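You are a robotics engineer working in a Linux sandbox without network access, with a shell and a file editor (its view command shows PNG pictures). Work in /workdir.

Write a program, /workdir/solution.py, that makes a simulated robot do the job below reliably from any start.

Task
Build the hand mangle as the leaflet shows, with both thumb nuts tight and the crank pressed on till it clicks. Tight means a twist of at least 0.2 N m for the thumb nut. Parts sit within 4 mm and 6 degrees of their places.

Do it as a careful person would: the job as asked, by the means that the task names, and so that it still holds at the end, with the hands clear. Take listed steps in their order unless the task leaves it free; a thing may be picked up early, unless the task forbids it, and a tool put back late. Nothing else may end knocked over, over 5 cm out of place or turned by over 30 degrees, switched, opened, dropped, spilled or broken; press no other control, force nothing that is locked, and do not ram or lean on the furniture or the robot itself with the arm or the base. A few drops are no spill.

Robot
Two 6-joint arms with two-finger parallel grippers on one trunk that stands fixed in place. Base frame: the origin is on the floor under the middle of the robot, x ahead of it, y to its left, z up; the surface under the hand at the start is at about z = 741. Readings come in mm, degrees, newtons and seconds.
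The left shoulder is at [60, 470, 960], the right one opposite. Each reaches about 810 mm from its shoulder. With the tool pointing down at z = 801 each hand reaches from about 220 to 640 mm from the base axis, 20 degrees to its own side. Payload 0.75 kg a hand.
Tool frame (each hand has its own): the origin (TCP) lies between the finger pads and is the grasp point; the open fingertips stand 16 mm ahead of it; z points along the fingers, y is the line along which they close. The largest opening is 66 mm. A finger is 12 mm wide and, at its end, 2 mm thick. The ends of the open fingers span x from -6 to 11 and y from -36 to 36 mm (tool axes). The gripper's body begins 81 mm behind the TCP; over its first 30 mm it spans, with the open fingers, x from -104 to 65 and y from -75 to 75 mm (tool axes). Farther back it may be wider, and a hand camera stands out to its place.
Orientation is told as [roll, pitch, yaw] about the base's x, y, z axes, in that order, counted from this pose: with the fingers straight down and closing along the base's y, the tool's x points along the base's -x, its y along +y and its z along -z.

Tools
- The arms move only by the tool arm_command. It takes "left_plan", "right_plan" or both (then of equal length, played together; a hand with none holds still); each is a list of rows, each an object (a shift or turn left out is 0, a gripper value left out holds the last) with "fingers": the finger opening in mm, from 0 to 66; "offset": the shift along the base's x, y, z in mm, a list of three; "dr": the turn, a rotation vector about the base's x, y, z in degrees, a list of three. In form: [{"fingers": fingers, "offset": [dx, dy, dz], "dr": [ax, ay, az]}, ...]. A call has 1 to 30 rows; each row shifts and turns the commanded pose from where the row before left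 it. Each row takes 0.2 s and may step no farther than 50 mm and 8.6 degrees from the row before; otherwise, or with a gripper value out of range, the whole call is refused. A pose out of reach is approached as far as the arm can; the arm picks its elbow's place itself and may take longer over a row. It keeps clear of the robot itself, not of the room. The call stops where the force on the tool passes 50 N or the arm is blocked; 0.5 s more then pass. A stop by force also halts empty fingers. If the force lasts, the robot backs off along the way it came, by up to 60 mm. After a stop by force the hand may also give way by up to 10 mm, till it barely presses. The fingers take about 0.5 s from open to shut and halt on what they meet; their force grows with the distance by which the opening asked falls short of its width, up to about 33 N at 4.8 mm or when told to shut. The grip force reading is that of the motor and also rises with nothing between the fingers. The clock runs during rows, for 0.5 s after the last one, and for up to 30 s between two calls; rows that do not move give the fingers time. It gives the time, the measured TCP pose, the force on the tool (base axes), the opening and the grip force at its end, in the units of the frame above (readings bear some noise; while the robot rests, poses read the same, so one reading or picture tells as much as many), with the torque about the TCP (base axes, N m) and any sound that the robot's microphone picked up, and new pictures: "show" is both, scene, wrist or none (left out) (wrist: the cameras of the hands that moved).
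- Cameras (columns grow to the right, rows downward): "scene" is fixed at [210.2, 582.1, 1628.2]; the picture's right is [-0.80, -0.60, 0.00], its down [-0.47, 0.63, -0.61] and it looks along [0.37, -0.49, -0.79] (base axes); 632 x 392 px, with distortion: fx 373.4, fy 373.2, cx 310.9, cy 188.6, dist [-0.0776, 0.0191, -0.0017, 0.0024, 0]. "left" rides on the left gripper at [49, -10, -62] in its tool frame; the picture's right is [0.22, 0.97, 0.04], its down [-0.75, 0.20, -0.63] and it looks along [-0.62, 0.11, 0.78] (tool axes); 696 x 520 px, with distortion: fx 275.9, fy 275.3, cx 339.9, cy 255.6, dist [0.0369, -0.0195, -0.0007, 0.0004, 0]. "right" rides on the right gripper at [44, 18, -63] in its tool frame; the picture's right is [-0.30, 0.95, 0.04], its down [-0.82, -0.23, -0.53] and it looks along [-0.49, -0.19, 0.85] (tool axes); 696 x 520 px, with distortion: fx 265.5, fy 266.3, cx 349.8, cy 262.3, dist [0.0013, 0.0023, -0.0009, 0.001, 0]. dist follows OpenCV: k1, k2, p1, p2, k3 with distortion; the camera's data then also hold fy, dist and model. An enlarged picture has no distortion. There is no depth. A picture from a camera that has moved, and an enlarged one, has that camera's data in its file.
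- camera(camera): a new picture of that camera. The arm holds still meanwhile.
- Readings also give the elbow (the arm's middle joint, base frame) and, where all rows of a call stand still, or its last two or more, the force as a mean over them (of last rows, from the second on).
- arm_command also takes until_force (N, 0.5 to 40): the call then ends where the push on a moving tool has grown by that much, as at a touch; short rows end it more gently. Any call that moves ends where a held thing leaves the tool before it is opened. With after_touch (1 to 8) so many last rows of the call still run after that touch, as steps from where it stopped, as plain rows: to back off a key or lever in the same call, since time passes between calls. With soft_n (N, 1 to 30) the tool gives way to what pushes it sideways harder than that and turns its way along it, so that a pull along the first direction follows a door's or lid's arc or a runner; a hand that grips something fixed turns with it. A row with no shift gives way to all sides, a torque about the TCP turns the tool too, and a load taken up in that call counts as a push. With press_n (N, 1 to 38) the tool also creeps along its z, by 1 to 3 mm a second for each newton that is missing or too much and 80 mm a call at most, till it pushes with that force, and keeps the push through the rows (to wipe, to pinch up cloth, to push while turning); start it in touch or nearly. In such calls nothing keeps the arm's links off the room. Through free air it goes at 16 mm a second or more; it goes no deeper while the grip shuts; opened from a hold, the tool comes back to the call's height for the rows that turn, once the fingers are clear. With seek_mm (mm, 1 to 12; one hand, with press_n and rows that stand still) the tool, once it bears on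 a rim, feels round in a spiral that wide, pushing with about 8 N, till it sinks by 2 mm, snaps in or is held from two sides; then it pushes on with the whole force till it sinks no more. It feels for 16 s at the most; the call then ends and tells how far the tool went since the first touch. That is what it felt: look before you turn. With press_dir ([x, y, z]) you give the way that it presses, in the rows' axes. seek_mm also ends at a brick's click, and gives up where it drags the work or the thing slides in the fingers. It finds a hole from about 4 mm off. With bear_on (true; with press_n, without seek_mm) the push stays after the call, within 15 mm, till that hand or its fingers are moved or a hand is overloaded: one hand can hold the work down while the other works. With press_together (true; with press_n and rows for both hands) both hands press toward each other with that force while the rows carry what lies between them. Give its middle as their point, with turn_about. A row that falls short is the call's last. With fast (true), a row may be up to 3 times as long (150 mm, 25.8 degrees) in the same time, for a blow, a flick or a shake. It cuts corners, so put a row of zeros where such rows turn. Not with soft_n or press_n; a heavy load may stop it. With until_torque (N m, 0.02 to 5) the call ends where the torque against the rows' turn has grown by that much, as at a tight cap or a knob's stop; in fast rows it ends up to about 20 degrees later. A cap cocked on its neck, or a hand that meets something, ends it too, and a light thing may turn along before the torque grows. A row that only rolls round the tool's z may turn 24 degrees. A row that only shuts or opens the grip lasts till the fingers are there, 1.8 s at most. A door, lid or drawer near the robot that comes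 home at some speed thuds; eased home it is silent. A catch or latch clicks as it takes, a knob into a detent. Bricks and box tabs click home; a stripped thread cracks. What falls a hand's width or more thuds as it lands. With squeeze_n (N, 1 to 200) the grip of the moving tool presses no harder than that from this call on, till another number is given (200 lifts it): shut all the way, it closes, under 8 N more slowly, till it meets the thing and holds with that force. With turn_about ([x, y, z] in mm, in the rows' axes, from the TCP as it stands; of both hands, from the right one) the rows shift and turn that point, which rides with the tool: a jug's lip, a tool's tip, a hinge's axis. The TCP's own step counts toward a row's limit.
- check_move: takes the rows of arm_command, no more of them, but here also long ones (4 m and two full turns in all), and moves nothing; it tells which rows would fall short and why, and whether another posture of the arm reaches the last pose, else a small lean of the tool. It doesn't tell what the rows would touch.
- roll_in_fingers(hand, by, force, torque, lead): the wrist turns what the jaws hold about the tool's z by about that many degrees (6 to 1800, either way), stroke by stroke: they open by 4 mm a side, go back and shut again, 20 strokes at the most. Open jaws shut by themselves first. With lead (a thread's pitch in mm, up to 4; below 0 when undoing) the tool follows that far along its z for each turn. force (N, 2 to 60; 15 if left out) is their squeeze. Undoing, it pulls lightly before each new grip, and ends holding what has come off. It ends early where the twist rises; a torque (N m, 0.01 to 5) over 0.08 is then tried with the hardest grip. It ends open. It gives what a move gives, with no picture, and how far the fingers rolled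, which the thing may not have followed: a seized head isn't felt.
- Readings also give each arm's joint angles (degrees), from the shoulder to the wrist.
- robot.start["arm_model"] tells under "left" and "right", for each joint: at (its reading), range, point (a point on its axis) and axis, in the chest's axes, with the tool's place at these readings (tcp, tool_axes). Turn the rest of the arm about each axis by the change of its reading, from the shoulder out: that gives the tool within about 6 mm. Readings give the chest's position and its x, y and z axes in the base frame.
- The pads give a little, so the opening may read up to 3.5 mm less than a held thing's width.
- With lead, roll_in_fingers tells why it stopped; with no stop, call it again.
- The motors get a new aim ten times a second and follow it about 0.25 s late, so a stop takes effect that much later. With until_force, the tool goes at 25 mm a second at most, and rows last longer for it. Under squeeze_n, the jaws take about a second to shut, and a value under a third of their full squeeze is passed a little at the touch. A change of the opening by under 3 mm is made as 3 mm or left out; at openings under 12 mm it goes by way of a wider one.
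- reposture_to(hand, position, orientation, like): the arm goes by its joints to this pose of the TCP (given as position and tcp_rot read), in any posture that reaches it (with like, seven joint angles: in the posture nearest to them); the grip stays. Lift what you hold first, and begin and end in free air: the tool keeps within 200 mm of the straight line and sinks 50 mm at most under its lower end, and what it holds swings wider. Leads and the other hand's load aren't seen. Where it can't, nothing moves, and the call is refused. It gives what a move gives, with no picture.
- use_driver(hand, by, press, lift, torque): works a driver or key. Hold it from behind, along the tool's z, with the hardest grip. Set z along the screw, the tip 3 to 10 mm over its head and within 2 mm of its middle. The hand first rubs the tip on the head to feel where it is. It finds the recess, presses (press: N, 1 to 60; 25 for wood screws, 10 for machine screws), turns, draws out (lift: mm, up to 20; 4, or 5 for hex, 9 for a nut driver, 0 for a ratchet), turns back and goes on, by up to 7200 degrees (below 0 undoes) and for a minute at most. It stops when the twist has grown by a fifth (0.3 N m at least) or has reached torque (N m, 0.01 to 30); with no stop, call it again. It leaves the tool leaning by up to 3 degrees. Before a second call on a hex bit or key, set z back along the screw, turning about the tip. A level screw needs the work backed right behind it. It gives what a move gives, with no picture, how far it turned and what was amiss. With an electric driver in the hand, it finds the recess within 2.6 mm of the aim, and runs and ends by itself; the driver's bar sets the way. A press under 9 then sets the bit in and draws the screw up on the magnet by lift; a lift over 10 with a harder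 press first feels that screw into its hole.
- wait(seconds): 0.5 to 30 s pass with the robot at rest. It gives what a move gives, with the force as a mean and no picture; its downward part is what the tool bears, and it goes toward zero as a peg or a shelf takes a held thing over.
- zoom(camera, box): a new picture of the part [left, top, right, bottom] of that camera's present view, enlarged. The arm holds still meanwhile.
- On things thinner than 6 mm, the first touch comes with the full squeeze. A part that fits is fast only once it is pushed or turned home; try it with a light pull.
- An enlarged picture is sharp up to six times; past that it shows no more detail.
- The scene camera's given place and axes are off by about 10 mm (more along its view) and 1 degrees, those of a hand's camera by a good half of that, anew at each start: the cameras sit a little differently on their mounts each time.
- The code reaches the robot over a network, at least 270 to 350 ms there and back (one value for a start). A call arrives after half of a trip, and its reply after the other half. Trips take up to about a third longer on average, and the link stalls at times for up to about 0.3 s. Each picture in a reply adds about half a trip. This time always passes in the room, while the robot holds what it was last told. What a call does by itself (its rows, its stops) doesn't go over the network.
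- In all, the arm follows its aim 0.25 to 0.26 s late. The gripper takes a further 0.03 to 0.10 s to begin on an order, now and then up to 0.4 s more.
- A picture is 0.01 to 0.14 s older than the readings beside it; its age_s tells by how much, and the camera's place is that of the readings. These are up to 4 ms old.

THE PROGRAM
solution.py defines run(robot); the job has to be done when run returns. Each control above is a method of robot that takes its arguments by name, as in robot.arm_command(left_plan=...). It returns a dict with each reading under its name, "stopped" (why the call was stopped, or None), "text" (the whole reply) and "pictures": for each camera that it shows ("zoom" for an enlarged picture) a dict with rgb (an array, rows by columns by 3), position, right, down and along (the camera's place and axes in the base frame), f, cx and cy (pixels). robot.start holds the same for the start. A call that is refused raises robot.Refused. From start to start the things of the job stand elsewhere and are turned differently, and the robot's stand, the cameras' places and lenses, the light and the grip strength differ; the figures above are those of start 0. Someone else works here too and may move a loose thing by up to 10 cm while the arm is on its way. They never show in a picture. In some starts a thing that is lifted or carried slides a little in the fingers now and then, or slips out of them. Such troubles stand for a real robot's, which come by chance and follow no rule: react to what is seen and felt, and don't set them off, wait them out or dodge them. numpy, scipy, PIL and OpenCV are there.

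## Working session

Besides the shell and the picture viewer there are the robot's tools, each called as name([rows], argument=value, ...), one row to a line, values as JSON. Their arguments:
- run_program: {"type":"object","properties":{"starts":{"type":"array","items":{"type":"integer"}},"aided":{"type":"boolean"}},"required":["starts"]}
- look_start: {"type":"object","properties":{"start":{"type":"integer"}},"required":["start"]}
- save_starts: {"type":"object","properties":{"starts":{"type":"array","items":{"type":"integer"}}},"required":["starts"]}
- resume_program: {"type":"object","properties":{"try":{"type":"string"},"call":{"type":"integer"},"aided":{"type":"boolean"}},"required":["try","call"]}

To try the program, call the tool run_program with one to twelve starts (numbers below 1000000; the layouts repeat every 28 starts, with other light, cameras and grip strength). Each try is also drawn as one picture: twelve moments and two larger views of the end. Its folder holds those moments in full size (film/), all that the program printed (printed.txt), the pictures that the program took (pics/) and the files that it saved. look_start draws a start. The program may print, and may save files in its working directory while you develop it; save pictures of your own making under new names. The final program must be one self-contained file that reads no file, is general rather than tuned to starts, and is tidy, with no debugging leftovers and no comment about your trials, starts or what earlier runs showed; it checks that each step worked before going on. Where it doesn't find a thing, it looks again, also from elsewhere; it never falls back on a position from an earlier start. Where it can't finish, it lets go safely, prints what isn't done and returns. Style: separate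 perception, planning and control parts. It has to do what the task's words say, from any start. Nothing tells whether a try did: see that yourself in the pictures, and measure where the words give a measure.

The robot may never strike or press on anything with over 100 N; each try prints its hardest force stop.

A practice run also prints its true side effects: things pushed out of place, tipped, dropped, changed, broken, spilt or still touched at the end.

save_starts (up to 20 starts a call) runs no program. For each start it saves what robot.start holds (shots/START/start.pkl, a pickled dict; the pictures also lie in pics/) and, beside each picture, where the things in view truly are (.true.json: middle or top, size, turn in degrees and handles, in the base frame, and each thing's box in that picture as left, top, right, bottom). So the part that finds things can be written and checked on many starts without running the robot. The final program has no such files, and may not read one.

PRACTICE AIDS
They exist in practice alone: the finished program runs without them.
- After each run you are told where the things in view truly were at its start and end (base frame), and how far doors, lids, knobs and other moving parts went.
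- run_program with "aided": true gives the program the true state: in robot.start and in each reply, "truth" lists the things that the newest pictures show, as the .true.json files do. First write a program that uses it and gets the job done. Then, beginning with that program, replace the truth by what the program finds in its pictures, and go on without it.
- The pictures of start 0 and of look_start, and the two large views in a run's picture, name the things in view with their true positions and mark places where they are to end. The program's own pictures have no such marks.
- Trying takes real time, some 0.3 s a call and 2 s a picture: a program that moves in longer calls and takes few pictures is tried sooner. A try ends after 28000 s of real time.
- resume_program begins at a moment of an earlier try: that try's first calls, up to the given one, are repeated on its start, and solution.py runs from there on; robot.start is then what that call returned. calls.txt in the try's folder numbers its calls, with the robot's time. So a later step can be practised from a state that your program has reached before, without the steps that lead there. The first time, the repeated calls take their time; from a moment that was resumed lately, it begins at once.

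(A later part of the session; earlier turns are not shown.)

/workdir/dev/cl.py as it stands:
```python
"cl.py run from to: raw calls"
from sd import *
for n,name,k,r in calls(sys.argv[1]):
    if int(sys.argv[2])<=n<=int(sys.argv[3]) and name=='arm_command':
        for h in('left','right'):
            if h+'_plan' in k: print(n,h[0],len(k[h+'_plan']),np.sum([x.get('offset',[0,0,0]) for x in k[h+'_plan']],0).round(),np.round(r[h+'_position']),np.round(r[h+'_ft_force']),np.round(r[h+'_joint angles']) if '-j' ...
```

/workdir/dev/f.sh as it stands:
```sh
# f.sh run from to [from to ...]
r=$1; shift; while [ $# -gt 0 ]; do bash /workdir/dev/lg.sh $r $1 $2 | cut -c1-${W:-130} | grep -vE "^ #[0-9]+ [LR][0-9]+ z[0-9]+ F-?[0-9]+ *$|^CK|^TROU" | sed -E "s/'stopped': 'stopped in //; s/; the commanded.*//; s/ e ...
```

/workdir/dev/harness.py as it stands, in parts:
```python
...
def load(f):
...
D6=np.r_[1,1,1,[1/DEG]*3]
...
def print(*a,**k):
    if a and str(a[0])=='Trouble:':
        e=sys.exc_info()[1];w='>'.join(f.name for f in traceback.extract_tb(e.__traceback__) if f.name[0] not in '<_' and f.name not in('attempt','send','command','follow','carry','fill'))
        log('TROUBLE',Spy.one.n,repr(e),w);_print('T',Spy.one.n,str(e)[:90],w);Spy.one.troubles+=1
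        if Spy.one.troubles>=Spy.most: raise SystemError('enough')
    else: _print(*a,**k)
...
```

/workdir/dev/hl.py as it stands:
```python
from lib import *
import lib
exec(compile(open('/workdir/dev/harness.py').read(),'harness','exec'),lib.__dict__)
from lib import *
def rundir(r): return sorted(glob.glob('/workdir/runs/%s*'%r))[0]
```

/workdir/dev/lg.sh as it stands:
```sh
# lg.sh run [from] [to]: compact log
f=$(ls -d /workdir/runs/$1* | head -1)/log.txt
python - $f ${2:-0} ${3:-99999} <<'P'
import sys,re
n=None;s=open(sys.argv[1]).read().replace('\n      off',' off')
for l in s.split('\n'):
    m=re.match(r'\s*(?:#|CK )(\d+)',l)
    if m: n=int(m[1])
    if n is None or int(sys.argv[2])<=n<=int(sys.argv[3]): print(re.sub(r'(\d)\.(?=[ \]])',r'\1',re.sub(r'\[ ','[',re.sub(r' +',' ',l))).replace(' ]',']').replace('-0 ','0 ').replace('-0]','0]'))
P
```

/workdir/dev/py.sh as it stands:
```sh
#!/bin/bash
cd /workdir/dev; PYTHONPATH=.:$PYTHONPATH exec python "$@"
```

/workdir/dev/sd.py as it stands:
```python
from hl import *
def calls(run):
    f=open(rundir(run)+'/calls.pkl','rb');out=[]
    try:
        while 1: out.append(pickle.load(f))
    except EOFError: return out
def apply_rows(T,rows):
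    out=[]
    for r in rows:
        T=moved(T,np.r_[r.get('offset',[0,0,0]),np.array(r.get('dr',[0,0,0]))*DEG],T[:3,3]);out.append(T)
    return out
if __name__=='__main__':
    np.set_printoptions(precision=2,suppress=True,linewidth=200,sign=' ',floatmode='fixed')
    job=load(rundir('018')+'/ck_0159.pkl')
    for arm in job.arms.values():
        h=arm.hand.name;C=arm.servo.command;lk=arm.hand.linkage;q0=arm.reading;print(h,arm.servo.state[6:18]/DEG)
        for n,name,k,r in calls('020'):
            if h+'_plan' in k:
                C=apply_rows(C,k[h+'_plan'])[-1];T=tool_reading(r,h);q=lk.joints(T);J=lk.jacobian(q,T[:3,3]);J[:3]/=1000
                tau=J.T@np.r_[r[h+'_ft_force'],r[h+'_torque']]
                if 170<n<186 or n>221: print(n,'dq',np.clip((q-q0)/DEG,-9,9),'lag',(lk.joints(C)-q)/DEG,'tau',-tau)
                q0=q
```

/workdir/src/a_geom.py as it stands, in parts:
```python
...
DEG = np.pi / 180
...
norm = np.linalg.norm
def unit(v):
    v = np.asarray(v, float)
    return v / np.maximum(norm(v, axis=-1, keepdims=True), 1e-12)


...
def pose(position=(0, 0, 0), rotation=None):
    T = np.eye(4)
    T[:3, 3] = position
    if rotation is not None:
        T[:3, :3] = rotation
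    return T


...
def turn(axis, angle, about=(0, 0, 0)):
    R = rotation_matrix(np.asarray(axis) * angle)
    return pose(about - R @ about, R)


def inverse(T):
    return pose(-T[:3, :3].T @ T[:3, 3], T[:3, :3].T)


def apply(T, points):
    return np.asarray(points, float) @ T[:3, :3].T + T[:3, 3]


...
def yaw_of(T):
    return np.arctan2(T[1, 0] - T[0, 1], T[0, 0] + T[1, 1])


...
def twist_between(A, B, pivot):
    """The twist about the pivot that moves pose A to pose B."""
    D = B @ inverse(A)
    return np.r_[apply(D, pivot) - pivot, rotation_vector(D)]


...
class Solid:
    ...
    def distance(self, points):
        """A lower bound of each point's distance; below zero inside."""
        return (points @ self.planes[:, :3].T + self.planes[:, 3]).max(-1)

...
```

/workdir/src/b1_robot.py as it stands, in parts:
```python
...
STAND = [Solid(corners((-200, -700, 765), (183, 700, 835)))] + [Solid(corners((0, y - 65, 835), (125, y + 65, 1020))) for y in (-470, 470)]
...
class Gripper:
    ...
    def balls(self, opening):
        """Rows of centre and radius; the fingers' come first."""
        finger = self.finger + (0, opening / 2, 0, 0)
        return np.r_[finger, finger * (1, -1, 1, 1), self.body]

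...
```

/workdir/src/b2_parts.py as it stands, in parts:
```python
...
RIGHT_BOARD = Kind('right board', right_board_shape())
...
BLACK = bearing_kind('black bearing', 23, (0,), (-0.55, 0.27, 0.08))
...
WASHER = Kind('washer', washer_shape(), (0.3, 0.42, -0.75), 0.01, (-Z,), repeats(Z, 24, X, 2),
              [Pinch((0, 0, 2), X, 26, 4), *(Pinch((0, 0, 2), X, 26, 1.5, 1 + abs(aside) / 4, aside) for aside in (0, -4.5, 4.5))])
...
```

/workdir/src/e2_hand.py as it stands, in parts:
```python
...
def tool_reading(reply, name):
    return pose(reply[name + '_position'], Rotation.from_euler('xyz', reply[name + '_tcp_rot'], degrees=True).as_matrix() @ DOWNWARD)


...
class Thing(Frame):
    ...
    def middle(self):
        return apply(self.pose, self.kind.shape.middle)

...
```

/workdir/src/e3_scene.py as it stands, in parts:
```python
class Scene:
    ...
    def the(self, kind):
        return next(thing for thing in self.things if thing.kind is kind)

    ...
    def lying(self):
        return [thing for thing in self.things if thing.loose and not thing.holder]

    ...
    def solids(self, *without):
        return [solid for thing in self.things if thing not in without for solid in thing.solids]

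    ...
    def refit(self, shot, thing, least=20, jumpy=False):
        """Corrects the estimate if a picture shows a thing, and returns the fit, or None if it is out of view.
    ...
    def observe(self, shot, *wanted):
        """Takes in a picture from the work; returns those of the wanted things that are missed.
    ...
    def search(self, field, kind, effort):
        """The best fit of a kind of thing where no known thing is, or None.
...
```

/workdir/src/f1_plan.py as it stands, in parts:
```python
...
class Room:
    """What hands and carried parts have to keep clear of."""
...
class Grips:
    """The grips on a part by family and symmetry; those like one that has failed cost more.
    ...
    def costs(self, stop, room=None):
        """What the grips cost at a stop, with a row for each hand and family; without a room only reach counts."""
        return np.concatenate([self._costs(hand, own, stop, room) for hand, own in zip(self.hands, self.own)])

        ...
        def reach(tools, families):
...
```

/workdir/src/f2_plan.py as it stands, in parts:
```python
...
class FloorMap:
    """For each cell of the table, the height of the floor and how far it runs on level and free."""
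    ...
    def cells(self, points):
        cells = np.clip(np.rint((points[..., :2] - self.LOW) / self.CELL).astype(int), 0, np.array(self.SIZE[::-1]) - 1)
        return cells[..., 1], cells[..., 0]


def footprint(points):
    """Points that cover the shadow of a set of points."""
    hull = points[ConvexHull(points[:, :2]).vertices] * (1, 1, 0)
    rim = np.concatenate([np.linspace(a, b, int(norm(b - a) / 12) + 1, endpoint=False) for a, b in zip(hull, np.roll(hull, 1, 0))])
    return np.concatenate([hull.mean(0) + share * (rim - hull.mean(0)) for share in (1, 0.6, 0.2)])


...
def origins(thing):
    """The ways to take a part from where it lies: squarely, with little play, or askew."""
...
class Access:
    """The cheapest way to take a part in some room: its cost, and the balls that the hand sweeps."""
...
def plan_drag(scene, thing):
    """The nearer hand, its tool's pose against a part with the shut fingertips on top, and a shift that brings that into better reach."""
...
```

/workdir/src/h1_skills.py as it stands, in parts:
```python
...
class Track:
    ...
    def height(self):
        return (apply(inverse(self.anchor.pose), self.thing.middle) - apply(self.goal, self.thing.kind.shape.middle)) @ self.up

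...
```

View /workdir/m.png

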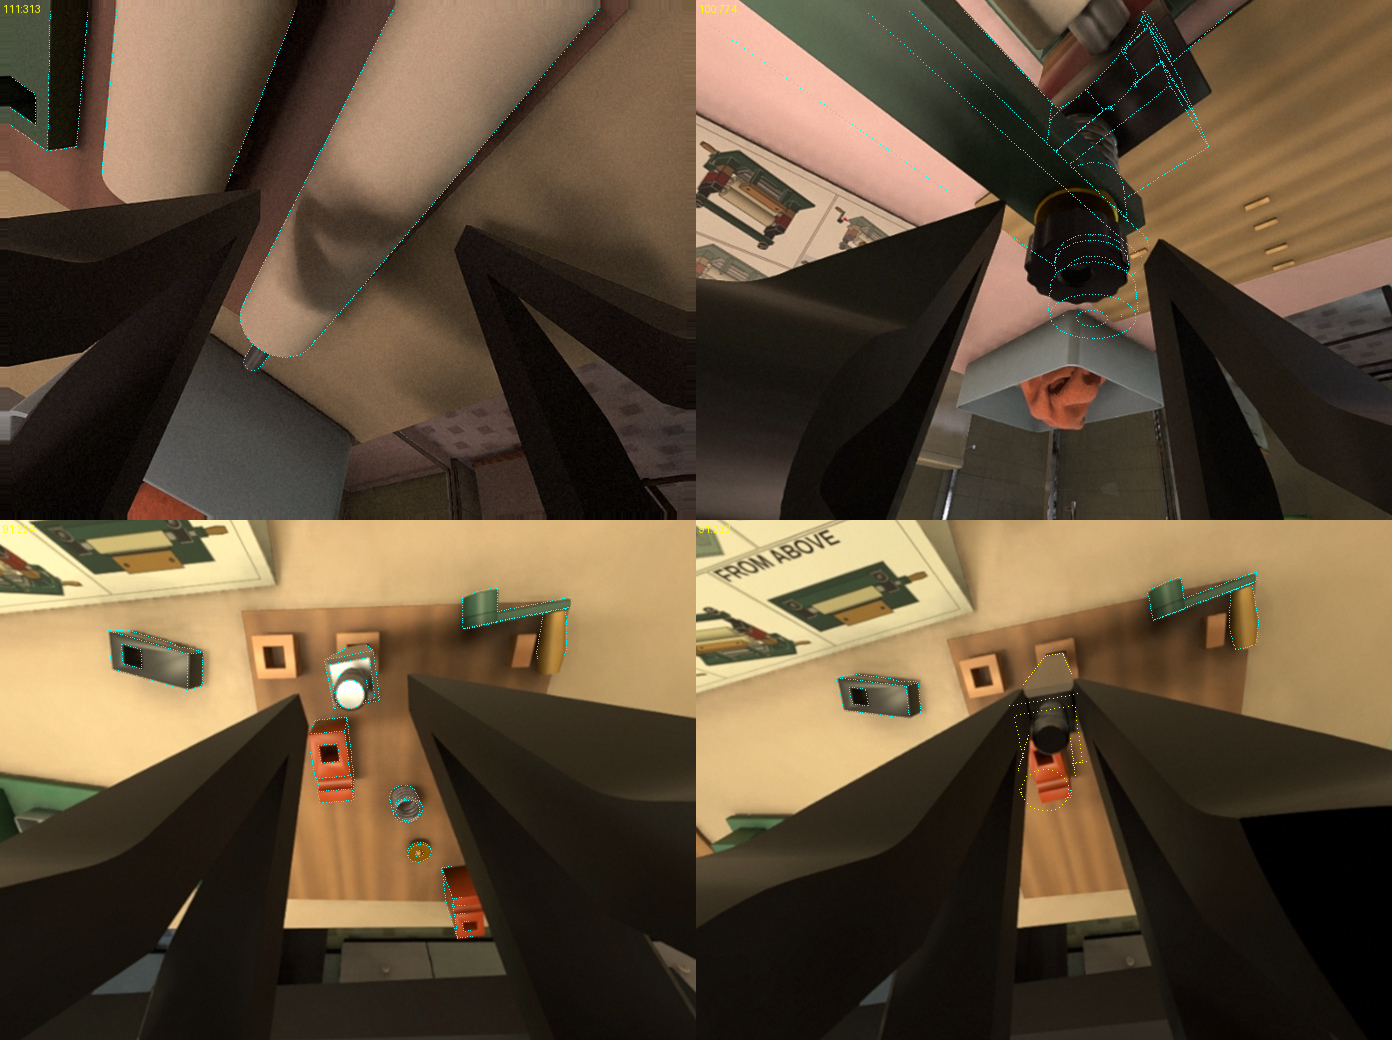

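```bash
cd /workdir/dev; W=170 bash f.sh 060_start105 752 771 | grep -v "^ #7.. [LR]"; grep SURVEY ../runs/060_start105/log.txt | cut -c1-200; cat > /tmp/x.py <<'E'
from hl import *
lib.log=lambda *a:None
np.set_printoptions(precision=1,suppress=True,linewidth=170)
for run,n,k in (('104',508,BLACK),('105',824,WASHER)):
    job=load(rundir('060_start'+run)+'/ck_%04d.pkl'%n); S=job.scene
    for t in S.lying():
        if t.kind is k:
            print(run,t.middle,S.level,int(t.tilt/DEG),int(yaw_of(t.pose)/DEG),t.pose[:3,2],'acc %.1f bare %.1f'%(Access(S,t,Room(S,t)).cost,Access(S,t,Room(S,*S.lying())).cost),plan_drag(S,t)[2],[(o.kind.name,o.middle) for o in S.things if o is not t and norm(o.skin-t.middle,axis=1).min()<60])
S,shot,w=load(rundir('060_start91')+'/look_0232.pkl'); S.observe(shot,*w); print([(f.match,f.count) for f in lib._fits])
S,shot,w=load(rundir('060_start91')+'/look_0232.pkl'); S.refit(shot,w[0],20,True); print([(f.match,f.count,twist_between(w[0].pose,f.pose,w[0].middle)*D6) for f in lib._fits])
E
timeout 550 ./py.sh /tmp/x.py | cut -c1-330
```

```text
 #752 washer* 83/118 d0.8,2.0 | washer 71/122 | crank 69/331
PUT washer right pinch (0, 0, 2) skew [0 0] lean 2/1 from [384.9 -309.1 789.6] to [328 28 742.7] table t1361
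 #754 base 83/375 d2.0,0.1 | washer* 85/115 | pan 83/124 d1.5,1.0
 arrived True h 0.8 [0.9 0.5 0.8 0.2 -0.2 0]
 #759 base 81/390 | washer 80/116 d1.1,0.7 | pan 80/221
PICK washer left pinch (0, 0, 2) skew [0 0] lean 7/7 from [327.6 27.5 742.5] to [526.7 164.2 932.2] seat t1387
 #763 base 73/354 | washer 69>78/128 d4.6,1.4 
 #765 base 77/279 d0.9,0.1 | washer 75>77/157 d1.2,3.2 
 #769 base 78/322 | washer* 76>79/128 d1.2,2.7 
PUT washer left pinch (0, 0, 2) skew [0 0] lean 8/9 from [329.9 25.4 775.3] to [526.7 164.2 932.2] seat t1402

SURVEY gone [] new [] missing []
SURVEY gone [('washer', array([339.2,  60.6, 744.8]))] new [('washer', array([321.6,  62.8, 742.8]), 8)] missing []
SURVEY gone [('washer', array([321.6,  62.8, 742.9]))] new [('washer', array([322.3,  63.2, 742.6]), 1)] missing []
104 [ 390.2 -573.6  750. ] 739.0566173424719 0 -176 [-0. -0.  1.] acc 0.2 bare 0.2 [ 76.3 -23.9   0. ] []
104 [ 717.6 -325.5  752.5] 739.0566173424719 12 18 [0.2 0.1 1. ] acc inf bare inf None [('right board', array([ 530.6, -340.6,  755.3]))]
105 [ 377.  -377.6  758.3] 742.9130195151939 0 0 [ 0. -0.  1.] acc 0.2 bare 0.2 None [('right board', array([ 462.2, -291. ,  759.1])), ('crank', array([ 320.7, -318.1,  757.7]))]
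105 [322.3  63.2 742.6] 742.9130195151939 1 0 [ 0. -0.  1.] acc inf bare inf None [('table', array([638.2,  35.8, 762.9]))]
[(np.float64(0.24961060458169895), 269), (np.float64(0.3306168418824467), 175), (np.float64(0.2983894159455658), 189)]
[(np.float64(0.43939250061078167), 165, array([ 1.1, -0.8, -1.8,  0.5,  0.7,  0. ])), (np.float64(0.6764886849971145), 113, array([-16.7,  -1.2,  -8.7,   0.1,  12. ,  -0.5]))]
```

```bash
cd /workdir/dev; cat > /tmp/x.py <<'E'
from hl import *
lib.log=lambda *a:None
np.set_printoptions(precision=1,suppress=True,linewidth=170)
job=load(rundir('060_start104')+'/ck_0508.pkl'); S=job.scene
t=max((t for t in S.lying() if t.kind is BLACK),key=lambda t:t.middle[0])
P=apply(t.pose,t.kind.shape.vertices); print('low',P[:,2].min()-S.level,'high',P[:,2].max()-S.level)
b=S.the(RIGHT_BOARD); print('in board frame',apply(inverse(b.pose),t.middle),b.kind.shape.solids[0].box)
g=Grips(S,t); room=Room(S,*S.lying())
for st in origins(t):
    a=g.costs(st).min(); 
    if np.isfinite(a): print(np.array(st.skew)/DEG,'reach only %.1f'%a,'room',g.costs(st,room).min())
print([ (p.point,p.axis,p.width,p.depth) for p in BLACK.pinches])
room=Room(S,t); hand=S.hands['right']; out=(t.middle-hand.linkage.shoulder)*(1,1,0)
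floor,shadow,pull=FloorMap(S,room.bodies),footprint(t.skin),-unit(out)
for length in (80,55,30):
  for angle in (0,25,-25,50,-50):
    way=length*apply(turn(Z,angle*DEG),pull)
    H=floor.height[floor.cells(shadow+np.linspace(0,way,9)[:,None])]
    print(length,angle,'up',(H>H[0])[:,H[0]>0].any(),'blocked',(H==0)[:,H[0]>0].any(),end=' | ')
print([(o.kind.name,o.middle) for o in S.lying() if norm(o.middle-t.middle)<130])
E
timeout 550 ./py.sh /tmp/x.py | cut -c1-900
```

```text
low -1.1129526049353444 high 27.964825263416515
in board frame [ 18.8 186.7  13.1] (array([-130., -165.,    0.]), array([130., 165.,   6.]))
[ 38. -22.] reach only 4.0 room inf
[38. 22.] reach only 1.1 room inf
[((0, -28, 13), array([1., 0., 0.]), 30, 4), ((0, -36, 13), array([1., 0., 0.]), 30, 4), ((0, -14, 13), array([1., 0., 0.]), 30, 4), ((0, -38, 16), array([1., 0., 0.]), 30, 2), ((0, 7, 13), array([1., 0., 0.]), 30, 4), ((0, -14, 10), array([1., 0., 0.]), 30, 4), ((0, -14, 11.5), array([0., 0., 1.]), 23, 6)]
80 0 up True blocked False | 80 25 up True blocked True | 80 -25 up True blocked True | 80 50 up True blocked True | 80 -50 up True blocked True | 55 0 up True blocked False | 55 25 up True blocked False | 55 -25 up True blocked True | 55 50 up True blocked True | 55 -50 up True blocked True | 30 0 up True blocked False | 30 25 up True blocked False | 30 -25 up True blocked True | 30 50 up True blocked False | 30 -50 up True blocked True | [('black bearing', array([ 717.6, -325.5,  752.5]))]
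```

View /workdir/runs/060_start104/film.png

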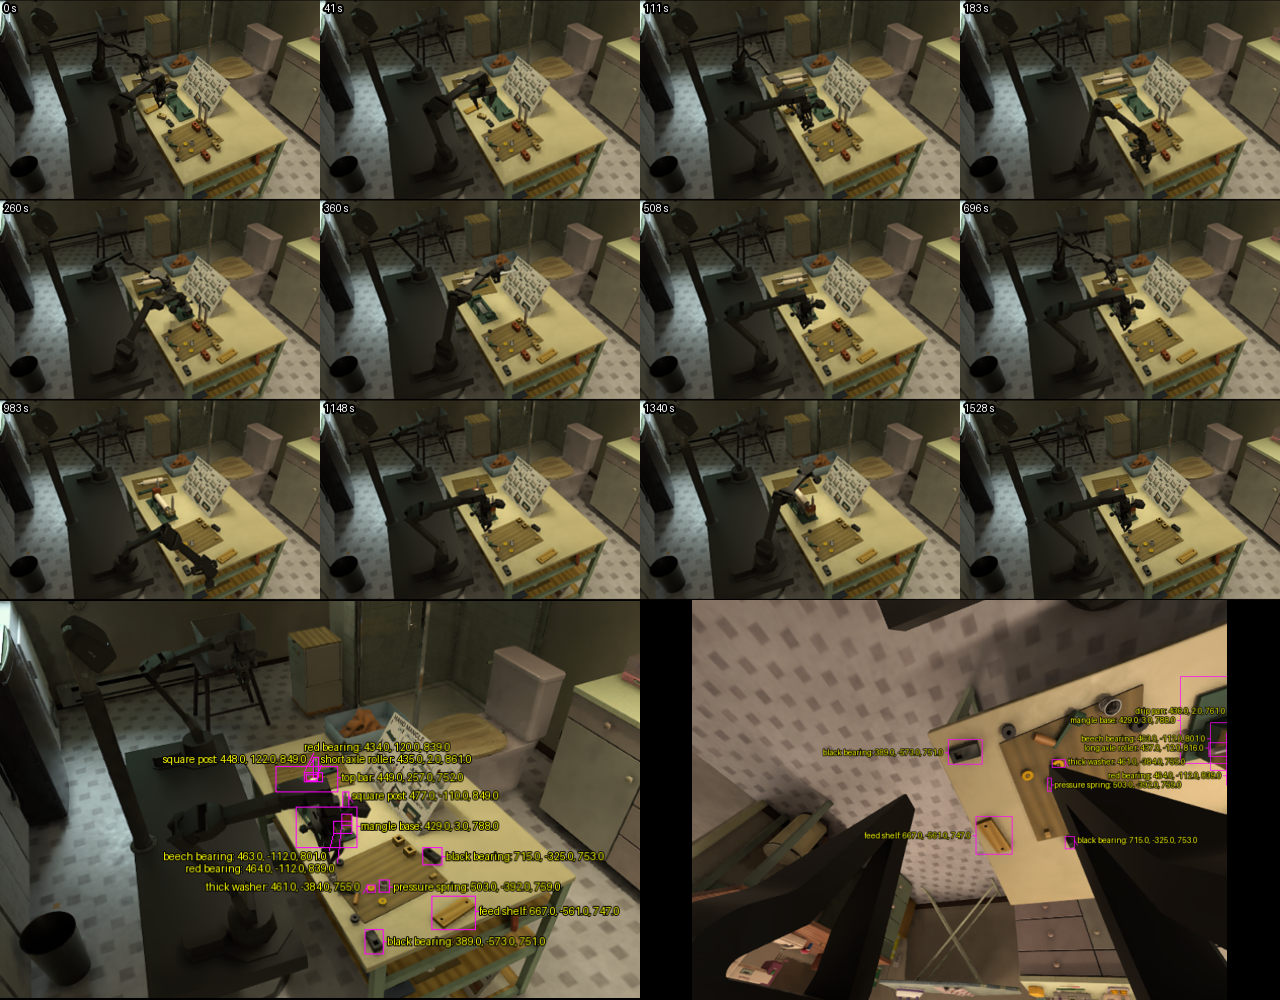

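```bash
cd /workdir/dev; W=125 bash f.sh 060_start98 640 666 686 692 | grep -v "^ miss"; python cl.py 060_start98 689 691;  W=125 bash f.sh 060_start100 1076 1082 1099 1102; grep "^PICK crank" ../runs/060_start100/log.txt | cut -c1-110
```

```text
 #640 L14 z932 F0 off 1.1,-0.6,3.5
 #641 base 75/171 | bar* 84/355 | post 77/42 | short 73/106 | black 77/36
 arrived False h 2.7 [0 1.4 2.7 0.5 0.3 0.2]
 #642 L14 z932 F0 off -0.1,-0.9,3.0
 #643 base 84/170 | bar* 81/353 d0.7,0.6 | post 80/34 | short 86/104 | black 86/37
 arrived False h 2.8 [0 0 2.8 0.7 -0.6 0.2]
 #644 L14 z932 F-1 off 0.4,-1.2,2.4
 #645 base 83/168 | bar* 83/350 | post 83/32 | short 85/105 | black 93/31
 arrived True h 1.9 [0.5 0.7 1.9 0.4 -0.5 0.5]
 #646 L1 z932 F2 off 1.1,-1.1,6.1 r1.0
 #647 base 78/167 | bar* 84/352 d0.9,0.9 | post 86/29 | short 76/107 | black 93/30
 arrived True h 1.3 [0.8 1.3 1.3 0.7 0.4 0.3]
 arrived True h 1.3 [0.8 1.3 1.3 0.7 0.4 0.3]
 #649 L1 z934 F-1 w32.6 
 #650 L6 z985 F-4 off -0.1,0.2,-1.0
 #651 base 76/167 | bar 80/310 d2.4,0.4 | post 94/65 | short 82/149 | black 80/72
 seated [0.3 1.2 -1.9 0 0.4 0.1]
PICK washer right pinch (0, 0, 2) skew [0 0] lean 2/0 from [378 -283.3 762] to [328 -70 748.7] table t1206
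 #653 R1 z1100 F1 w40.0 
 #655 washer 70>80/108 d3.5,0.5 | washer 65/53 d0.2,0.9
 #656 R4 z806 F2 off -0.4,-0.4,0.9
 #657 washer 70>73/137 d0.9,2.1 | washer 70/68 d0.7,3.8
 #658 R5 z776 F2 off 0.6,-0.0,-0.5
 #659 R1 z775 F4 w24.3 
 #660 R4 z809 F-5 off -0.1,0.2,0.9
 #661 washer* 63>64/132 d1.8,3.0 
PUT washer right pinch (0, 0, 2) skew [0 0] lean 1/3 from [378.6 -284.2 795.2] to [328 -70 748.7] table t1219
 #664 base 94/164 d1.6,0.0 | washer* 85/131 d0.8,0.2 | nut 61/129 d1.5,0.6
 #665 R5 z766 F23 off 0.1,-0.2,7.7
 arrived False h 3.7 [0.1 -0.2 3.7 -0.1 -0.1 0.3]
 #666 R4 z792 F-5 off 0.3,1.4,0.1

 #686 washer* 80/131 
 #687 R5 z765 F28 off -0.1,-1.0,7.6
 arrived False h 3.6 [-0.1 -1 3.6 0.2 0 0.2]
 #688 R4 z791 F-6 off 1.0,-0.9,-0.6
 #690 R5 z766 F7 {row 5 (right hand): the force on the tool passed its limit at 63 N (the readings are
 #691 washer* 74/129 | nut 60/121 d1.4,0.4

689 r 8 [   9. -312.   -9.] [ 296. -465.  791.] [ 5.  0. -4.]  
690 r 5 [ -5.   3. -37.] [ 293. -464.  766.] [-2.  1.  7.]  
 #1076 R1 z1009 F-4 w24.1 
 #1078 crank 81/361 d1.5,0.9 
 #1079 R4 z791 F3 off -2.3,-1.4,-0.6
 #1080 crank 77/433 
 #1081 R5 z790 F6 off 1.0,-1.6,27.3
 #1082 R5 z863 F-5 off 4.0,-3.0,27.3
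PICK crank right pinch (18, 0, -28) skew [-20 12] lean 20/44 from [207.7 -411.6 753.7] to [382.9 -180.9 820.9] seat t2206

 #1099 R4 z794 F4 off -1.0,0.5,1.0
 #1100 crank 78/426 
 #1101 R5 z789 F3 off 2.1,-0.4,26.6
 #1102 R5 z863 F-6 off 5.5,-1.5,25.5

PICK crank right pinch (18, 0, -28) skew [ 0. 12.] lean 4/37 from [ 206.6 -411.4  752.7] to [ 382.9 -181.   82
PICK crank right pinch (18, 0, -28) skew [-20.  12.] lean 20/44 from [ 207.7 -411.6  753.7] to [ 382.9 -180.9 
PICK crank right pinch (18, 0, -28) skew [  0. -12.] lean 6/29 from [ 207.5 -412.2  754.1] to [ 382.9 -180.9  
PICK crank right pinch (18, 0, -28) skew [ 0. 12.] lean 4/37 from [ 207.7 -410.4  754.2] to [ 382.9 -180.9  82
PICK crank right pinch (18, 0, -28) skew [-20.  12.] lean 20/44 from [ 207.  -410.5  754.2] to [ 382.8 -181.  
```

```bash
cd /workdir/dev; python cl.py 060_start100 1079 1082 -j; cat > /tmp/x.py <<'E'
from sd import *
for n,name,k,r in calls('060_start100'):
    if n in (1081,1088,1101) and name=='arm_command': print(n,[l for l in r['text'].split('\n') if not l.startswith(('left','right_','chest','time'))])
E
./py.sh /tmp/x.py | cut -c1-600; W=125 bash f.sh 060_start100 1130 1150; grep SURVEY ../runs/060_start100/log.txt | cut -c1-200; sed -n '/^class Gripper/,$p' ../src/b1_robot.py
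```

```text
1079 r 4 [ -8.   1. -45.] [ 221. -395.  791.] [1. 0. 3.] [ 23.   3.   0. 150.   3.  36. 103.] 
1081 r 5 [ -4.   4. -29.] [ 221. -394.  790.] [2. 2. 6.] [ 23.   3.   0. 150.   4.  36. 102.] 
1082 r 5 [20. -4. 78.] [ 235. -401.  863.] [-0.  0. -5.] [ 21. -10.   0. 144.   0.  56. 105.] 
1081 ["right hand out of reach, approached as far as the arm can: row 1 (row 1: the arm would meet the robot's body; short by 5.0 mm and 0.0 degrees)", "right joints allow a turn about the tool's z of: [50.0, -200.0]"]
1088 ["right joints allow a turn about the tool's z of: [20.0, -320.0]"]
1101 ["right hand out of reach, approached as far as the arm can: row 2 (row 2: the arm would meet the robot's body; short by 6.0 mm and 0.0 degrees)", "right joints allow a turn about the tool's z of: [40.0, -200.0]"]
PICK crank right pinch (18, 0, -28) skew [-20 12] lean 20/44 from [207 -410.5 754.2] to [382.8 -181 820.7] seat t2321
 #1139 R1 z1102 F3 w32.9 
 #1141 crank 78/379 d2.0,0.5 
 #1142 R3 z794 F3 off 0.2,0.8,-0.4
 #1143 crank 75/461 
 #1144 R5 z768 F7 off 0.8,0.8,3.6
 #1145 R1 z768 F11 w7.3 
 #1146 R5 z806 F-6 off 0.3,1.2,3.7
 #1147 crank* 73>74/278 d1.4,10.2 
PUT crank right pinch (18, 0, -28) skew [0 0] lean 21/35 from [199.4 -403.2 792.1] to [382.8 -181 820.7] seat t2337
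 #1149 crank* 71/279 

SURVEY gone [] new [] missing []
class Gripper:
    """The hand's bulk in its tool frame: balls for clearance, solids for what it hides from a camera."""

    def __init__(self, camera):
        self.lens = camera[:3, 3]
        eye = self.lens - 9 * camera[:3, 2]
        body = [(*eye, 17), (eye[0] + 2, 0.7 * eye[1], -88, 14), (35, 0.3 * eye[1], -95, 15)]
        body += [(x, y, -93, 15) for y in np.arange(-63, 64, 18) for x in np.array([-1, 1]) * (19 - abs(y) / 4.2)]
        body += [(0, y, -90, 15) for y in (-18, 0, 18)]
        body += [(x, y, -118, 22) for x in (-40, -65, -90) for y in (-8, 8)] + [(-98, y, -102, 12) for y in (-14, 14)]
        body += [(0, 0, z, 34) for z in range(-125, -216, -30)]
        self.body = np.array(body, float)
        finger = []
        for depth in (1.2, 4.5, 8.5, 13, 19, 26, 35, 46, 59, 73, 87):
            low, high, inner, outer = self._section(depth)
            radius = (outer - inner) / 2
            count = int(np.ceil((high - low - 2 * radius) / max(1.3 * radius, 3.5))) + 1
            finger += [(x, inner + radius, FINGERTIP - depth, radius)
                       for x in np.linspace(low + 0.8 * radius, high - 0.8 * radius, count)]
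        self.finger = np.array(finger)

    @staticmethod
    def _section(depth):
        """A finger's extent in x, and its inner and outer face, at some depth behind its tip."""
        depth = min(depth, 70)
        return -2.5 - 0.31 * depth, 9 + 0.33 * depth, 0.05 * depth, 2.2 + 0.36 * depth

    def balls(self, opening):
        """Rows of centre and radius; the fingers' come first."""
        finger = self.finger + (0, opening / 2, 0, 0)
        return np.r_[finger, finger * (1, -1, 1, 1), self.body]

    def fingers(self, opening, margin):
        solids = []
        for side in (-1, 1):
            points = []
            for depth in (-margin, 70, 97):
                low, high, inner, outer = self._section(depth)
                points += [(x, side * (y + opening / 2), FINGERTIP - depth)
                           for x in (low - margin, high + margin) for y in (inner - margin / 2, outer + margin)]
            solids.append(Solid(points))
        return solids

    @staticmethod
    def outline(opening):
        """The edges of the fingers that the hand's camera sees against the room."""
        edge = np.array([(12.7, 12.4, -24), (7.7, 2.3, 0), (7.7, 0, 0), (-2, 0, 0), (-18.1, 4.4, -45)]) + (0, opening / 2, FINGERTIP)
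        return Shape().path(edge).path(edge * (1, -1, 1))

    def solids(self, opening):
        boxes = [((-30, -77, -106), (30, 77, -80)), ((-110, -25, -138), (0, 25, -98)),
                 ((-35, -35, -230), (35, 35, -100)), (self.lens - (12, 18, 36), self.lens + (24, 18, 8))]
        return self.fingers(opening, 2.0) + [Solid(corners(*box)) for box in boxes]


def leaning(x, y, z, bearing, tilt, roll=0):
    """A tool pose with the fingers tilted from straight down toward a bearing (degrees)."""
    return shift(x, y, z) @ turn(Z, bearing * DEG) @ turn(Y, -tilt * DEG) @ pose(rotation=DOWNWARD) @ turn(Z, roll * DEG)
```

```bash
cd /workdir/dev; cat > /tmp/x.py <<'E'
from hl import *
from sd import calls
import re
np.set_printoptions(precision=0,suppress=True,linewidth=170)
for d in sorted(glob.glob('/workdir/runs/0[56]*_start*')):
    try:
        job=load(sorted(glob.glob(d+'/ck_*.pkl'))[0]); C=calls(d.split('/')[-1])
    except Exception as e: continue
    near=[]
    for n,name,k,r in C:
        if name!='arm_command': continue
        m=re.search(r'(left|right) hand out of reach[^\n]*',r['text'])
        for hn in ('left','right'):
            if hn+'_plan' not in k: continue
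            h=job.scene.hands[hn]; T=tool_reading(r,hn)
            if T[0,3]>300 and not m: continue
            b=h.gripper.balls(r[hn+'_gripper_width']); P=apply(T,b[:,:3]); g=np.min([s.distance(P) for s in STAND],0)-b[:,3]
            if m and m.group(1)==hn: print(d[-12:],n,T[:3,3],'gap %.0f'%g.min(),P[g.argmin()],b[g.argmin()],m.group(0)[62:130])
            else: near.append((g.min(),n,P[g.argmin()],b[g.argmin()]))
    if near and min(x[0] for x in near)<15: print('   ok',d[-12:],*min(near,key=lambda x:x[0]))
E
timeout 550 ./py.sh /tmp/x.py | cut -c1-200
```

```text
/051_start12 924 [ 477. -103.  960.] gap 219 [ 417. -111. 1055.] [  4. -63. -93.  15.]  1 (row 1: the arm is stretched; short by 0.0 mm and 4.0 degrees)
   ok s/051_start9 -0.49943162196916546 199 [196. -34. 850.] [ -4.  63. -93.  15.]
   ok /052_start14 0.766669214596392 524 [ 185. -401.  784.] [ 8. 26. 15.  1.]
   ok /052_start15 12.639276834224802 824 [ 198. -124.  860.] [ -98.   14. -102.   12.]
   ok /052_start16 13.490574205439799 82 [ 211. -625.  861.] [ -8. -45. -93.  15.]
   ok /052_start17 8.252101422458736 684 [194.  72. 858.] [ -4.  63. -93.  15.]
/053_start18 196 [240. 130. 773.] gap 3 [198.  81. 853.] [ -8. -45. -93.  15.]  6 (row 6: the arm would meet the robot's body; short by 6.0 mm and 
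/053_start18 207 [238. 170. 781.] gap 5 [200. 218. 835.] [-15.  38. -71.  12.] 5 (row 5: the arm would meet the robot's body; short by 4.0 mm and 0
/053_start18 753 [471. 164. 964.] gap 210 [ 408.  162. 1058.] [ -4. -63. -93.  15.] 1 (row 1: the arm can't take that pose from this posture; short by 0
   ok /053_start18 4.095004668980483 205 [199. 224. 847.] [-15.  38. -57.  12.]
   ok /053_start44 6.184713839310621 894 [ 201. -355.  818.] [ 23. -28. -57.  12.]
   ok /054_start28 14.006740265587728 439 [ 200. -102.  859.] [ 20.  46. -43.  10.]
   ok /054_start70 8.64468927838576 218 [ 202. -331.  824.] [ 20.  41. -43.  10.]
/055_start30 920 [ 332. -158.  888.] gap -14 [ 191. -163.  843.] [ -90.    8. -118.   22.]  10 (row 10: the arm would meet the robot's body; short by 12.0 mm a
   ok /055_start32 12.680653029545397 43 [198. -49. 860.] [ -98.   14. -102.   12.]
   ok /055_start33 11.819433603095149 302 [ 212. -290.  857.] [ 48.  17. -70.  17.]
   ok /055_start36 6.76462691874724 481 [ 205. -376.  857.] [  4.  63. -93.  15.]
   ok /055_start37 11.554238956532117 406 [201. -92. 862.] [ -4.  63. -93.  15.]
/055_start38 882 [ 453. -114.  957.] gap 205 [ 405.  -92. 1032.] [ 52.  11. -75.  17.]  1 (row 1: the arm can't take that pose from this posture; short by 
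/055_start40 807 [460. 129. 963.] gap 206 [ 398.  137. 1056.] [  4. -63. -93.  15.] 1 (row 1: the arm can't take that pose from this posture; short by 0
/055_start40 878 [ 480. -109.  960.] gap 234 [ 434.  -78. 1028.] [ 56.  12. -67.  17.]  1 (row 1: the arm is stretched; short by 0.0 mm and 3.0 degrees)
/055_start72 1098 [ 223. -392.  775.] gap 7 [ 202. -372.  836.] [ 23. -28. -57.  12.]  4 (row 4: the arm would meet the robot's body; short by 5.0 mm and 
   ok /055_start72 5.616359834737512 1104 [ 201. -370.  823.] [-15.  28. -57.  12.]
   ok /059_start23 5.773474373013073 122 [198. -26. 853.] [ -98.   14. -102.   12.]
   ok /059_start24 12.262657241993736 687 [ 212. -498.  847.] [ 51.  15. -74.  17.]
   ok /059_start25 9.807561448515116 555 [ 205. -360.  860.] [  4.  63. -93.  15.]
   ok /059_start26 9.001752703880726 555 [ 214. -250.  855.] [ -90.    8. -118.   22.]
   ok /059_start43 6.276100277542355 66 [164. -42. 853.] [ -98.  -14. -102.   12.]
   ok /059_start45 7.2230585015086035 219 [202.   1. 857.] [ -8. -45. -93.  15.]
   ok /059_start46 7.451087169796324 636 [207.  29. 835.] [ 61.  20. -75.  17.]
060_start100 1081 [ 221. -394.  790.] gap 6 [ 200. -374.  851.] [ 23. -28. -57.  12.]  1 (row 1: the arm would meet the robot's body; short by 5.0 mm and 
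060_start100 1101 [ 222. -393.  789.] gap 6 [ 201. -372.  850.] [ 23. -28. -57.  12.]  2 (row 2: the arm would meet the robot's body; short by 6.0 mm and 
060_start100 1144 [ 228. -391.  768.] gap 7 [ 205. -338.  855.] [  8. -45. -93.  15.]  5 (row 5: the arm would meet the robot's body; short by 4.0 mm and 
   ok 060_start100 6.022128802087071 1079 [ 201. -374.  852.] [ 23. -28. -57.  12.]
   ok 060_start101 3.17618724101618 281 [201. -32. 853.] [ -4.  63. -93.  15.]
   ok 060_start109 11.126335696263368 505 [ 207. -359.  861.] [  4.  63. -93.  15.]
/060_start95 937 [ 480. -136.  955.] gap 218 [ 423.  -63. 1071.] [ -90.    8. -118.   22.]  1 (row 1: the arm can't take that pose from this posture; short by 
   ok /060_start98 7.797563007067783 237 [ 203. -344.  847.] [ 23.  40. -57.  12.]
   ok /060_start99 10.853698422992238 97 [164. -28. 858.] [ -98.  -14. -102.   12.]
```

```bash
cd /workdir/dev; W=100 bash f.sh 060_start101 455 520 | grep -E "arrived|PUT|seated| L[2-9] " | uniq; W=100 bash f.sh 060_start105 575 720 | grep -E "arrived|PUT|PICK|seated|miss" | uniq | cut -c1-60 | paste - - - | column -t -s$'\t' | cut -c1-190
```

```text
 #459 L2 z892 F-3 off -1.9,-0.6,-0.3
 #460 L3 z880 F0 off 0.5,-1.6,3.0
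 #461 L2 z877 F10 off 1.7,-2.4,8.1 r0.9
 #462 L4 z877 F12 off 1.6,-2.1,8.1 r1.0
 arrived False h 6.4 [1 -0.6 6.4 0.4 0.3 1.4]
 #467 L4 z880 F3 off -4.9,-5.7,10.4 r1.4
 arrived False h 4.8 [-1.6 0.5 4.8 -0.3 -1 -0.4]
 #472 L5 z879 F0 off 0.4,-4.3,6.8 r1.6
 arrived False h 3.1 [-7.6 -0.2 3.1 0.5 0.2 -0.4]
 #477 L9 z880 F7 off 2.4,4.1,6.5
 arrived False h 3.2 [10 3.4 3.1 -0.3 0 0.1]
 #482 L7 z880 F0 off 2.6,-3.8,7.2 r1.6
 arrived False h 2.2 [-0.8 0.2 2.2 0.4 -0.1 -0.2]
 #487 L4 z883 F7 off 4.1,3.6,5.9
 arrived False h 5.8 [10 -1.5 5.3 0.3 3.2 3.5]
 #492 L5 z886 F7 off -0.2,0.2,10.7 r1.6
 arrived False h 5.3 [14.1 1.1 4.7 -1.1 2.3 1.9]
 #497 L3 z890 F3 off 1.6,-4.2,9.2 r1.5
 arrived False h 3.9 [11.3 0.4 3.4 -0.4 2.2 1.6]
 #502 L3 z902 F-8 off -3.4,-2.8,-11.5 r1.3
PUT short left pinch (0, 0, 0) skew [0 0] lean 23/15 from [392.4 -18.2 882.9] to [395.6 -15.7 868.6]
 #507 L3 z895 F-7 off -0.8,-2.5,-2.8
 #508 L2 z891 F3 off 0.2,-2.9,6.0 r0.9
 arrived False h 3.7 [3.1 -2 3.8 -0.1 -0.5 -0.6]
 #514 L3 z898 F3 off -3.6,-9.1,8.0 r1.6
 #518 L6 z968 F-4 off -0.4,1.2,2.9
 seated [1 0.3 1.3 0 -0.1 -0.1]bash: column: command not found
```

```bash
cd /workdir; wc -l src/*.py; ls runs | tail -15
```

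```text
   266 src/a_geom.py
   149 src/b1_robot.py
   313 src/b2_parts.py
   260 src/c_vision.py
   118 src/d_estimate.py
   184 src/e2_hand.py
   358 src/e3_scene.py
   108 src/e_detect.py
   167 src/f1_plan.py
   318 src/f2_plan.py
   102 src/f3_route.py
    89 src/g1_servo.py
   143 src/g2_arm.py
   411 src/h1_skills.py
    68 src/h2_fasten.py
   224 src/i_job.py
  3278 total
059_start45
059_start46
059_start47
060_start100
060_start101
060_start104
060_start105
060_start106
060_start107
060_start109
060_start111
060_start91
060_start95
060_start98
060_start99
```

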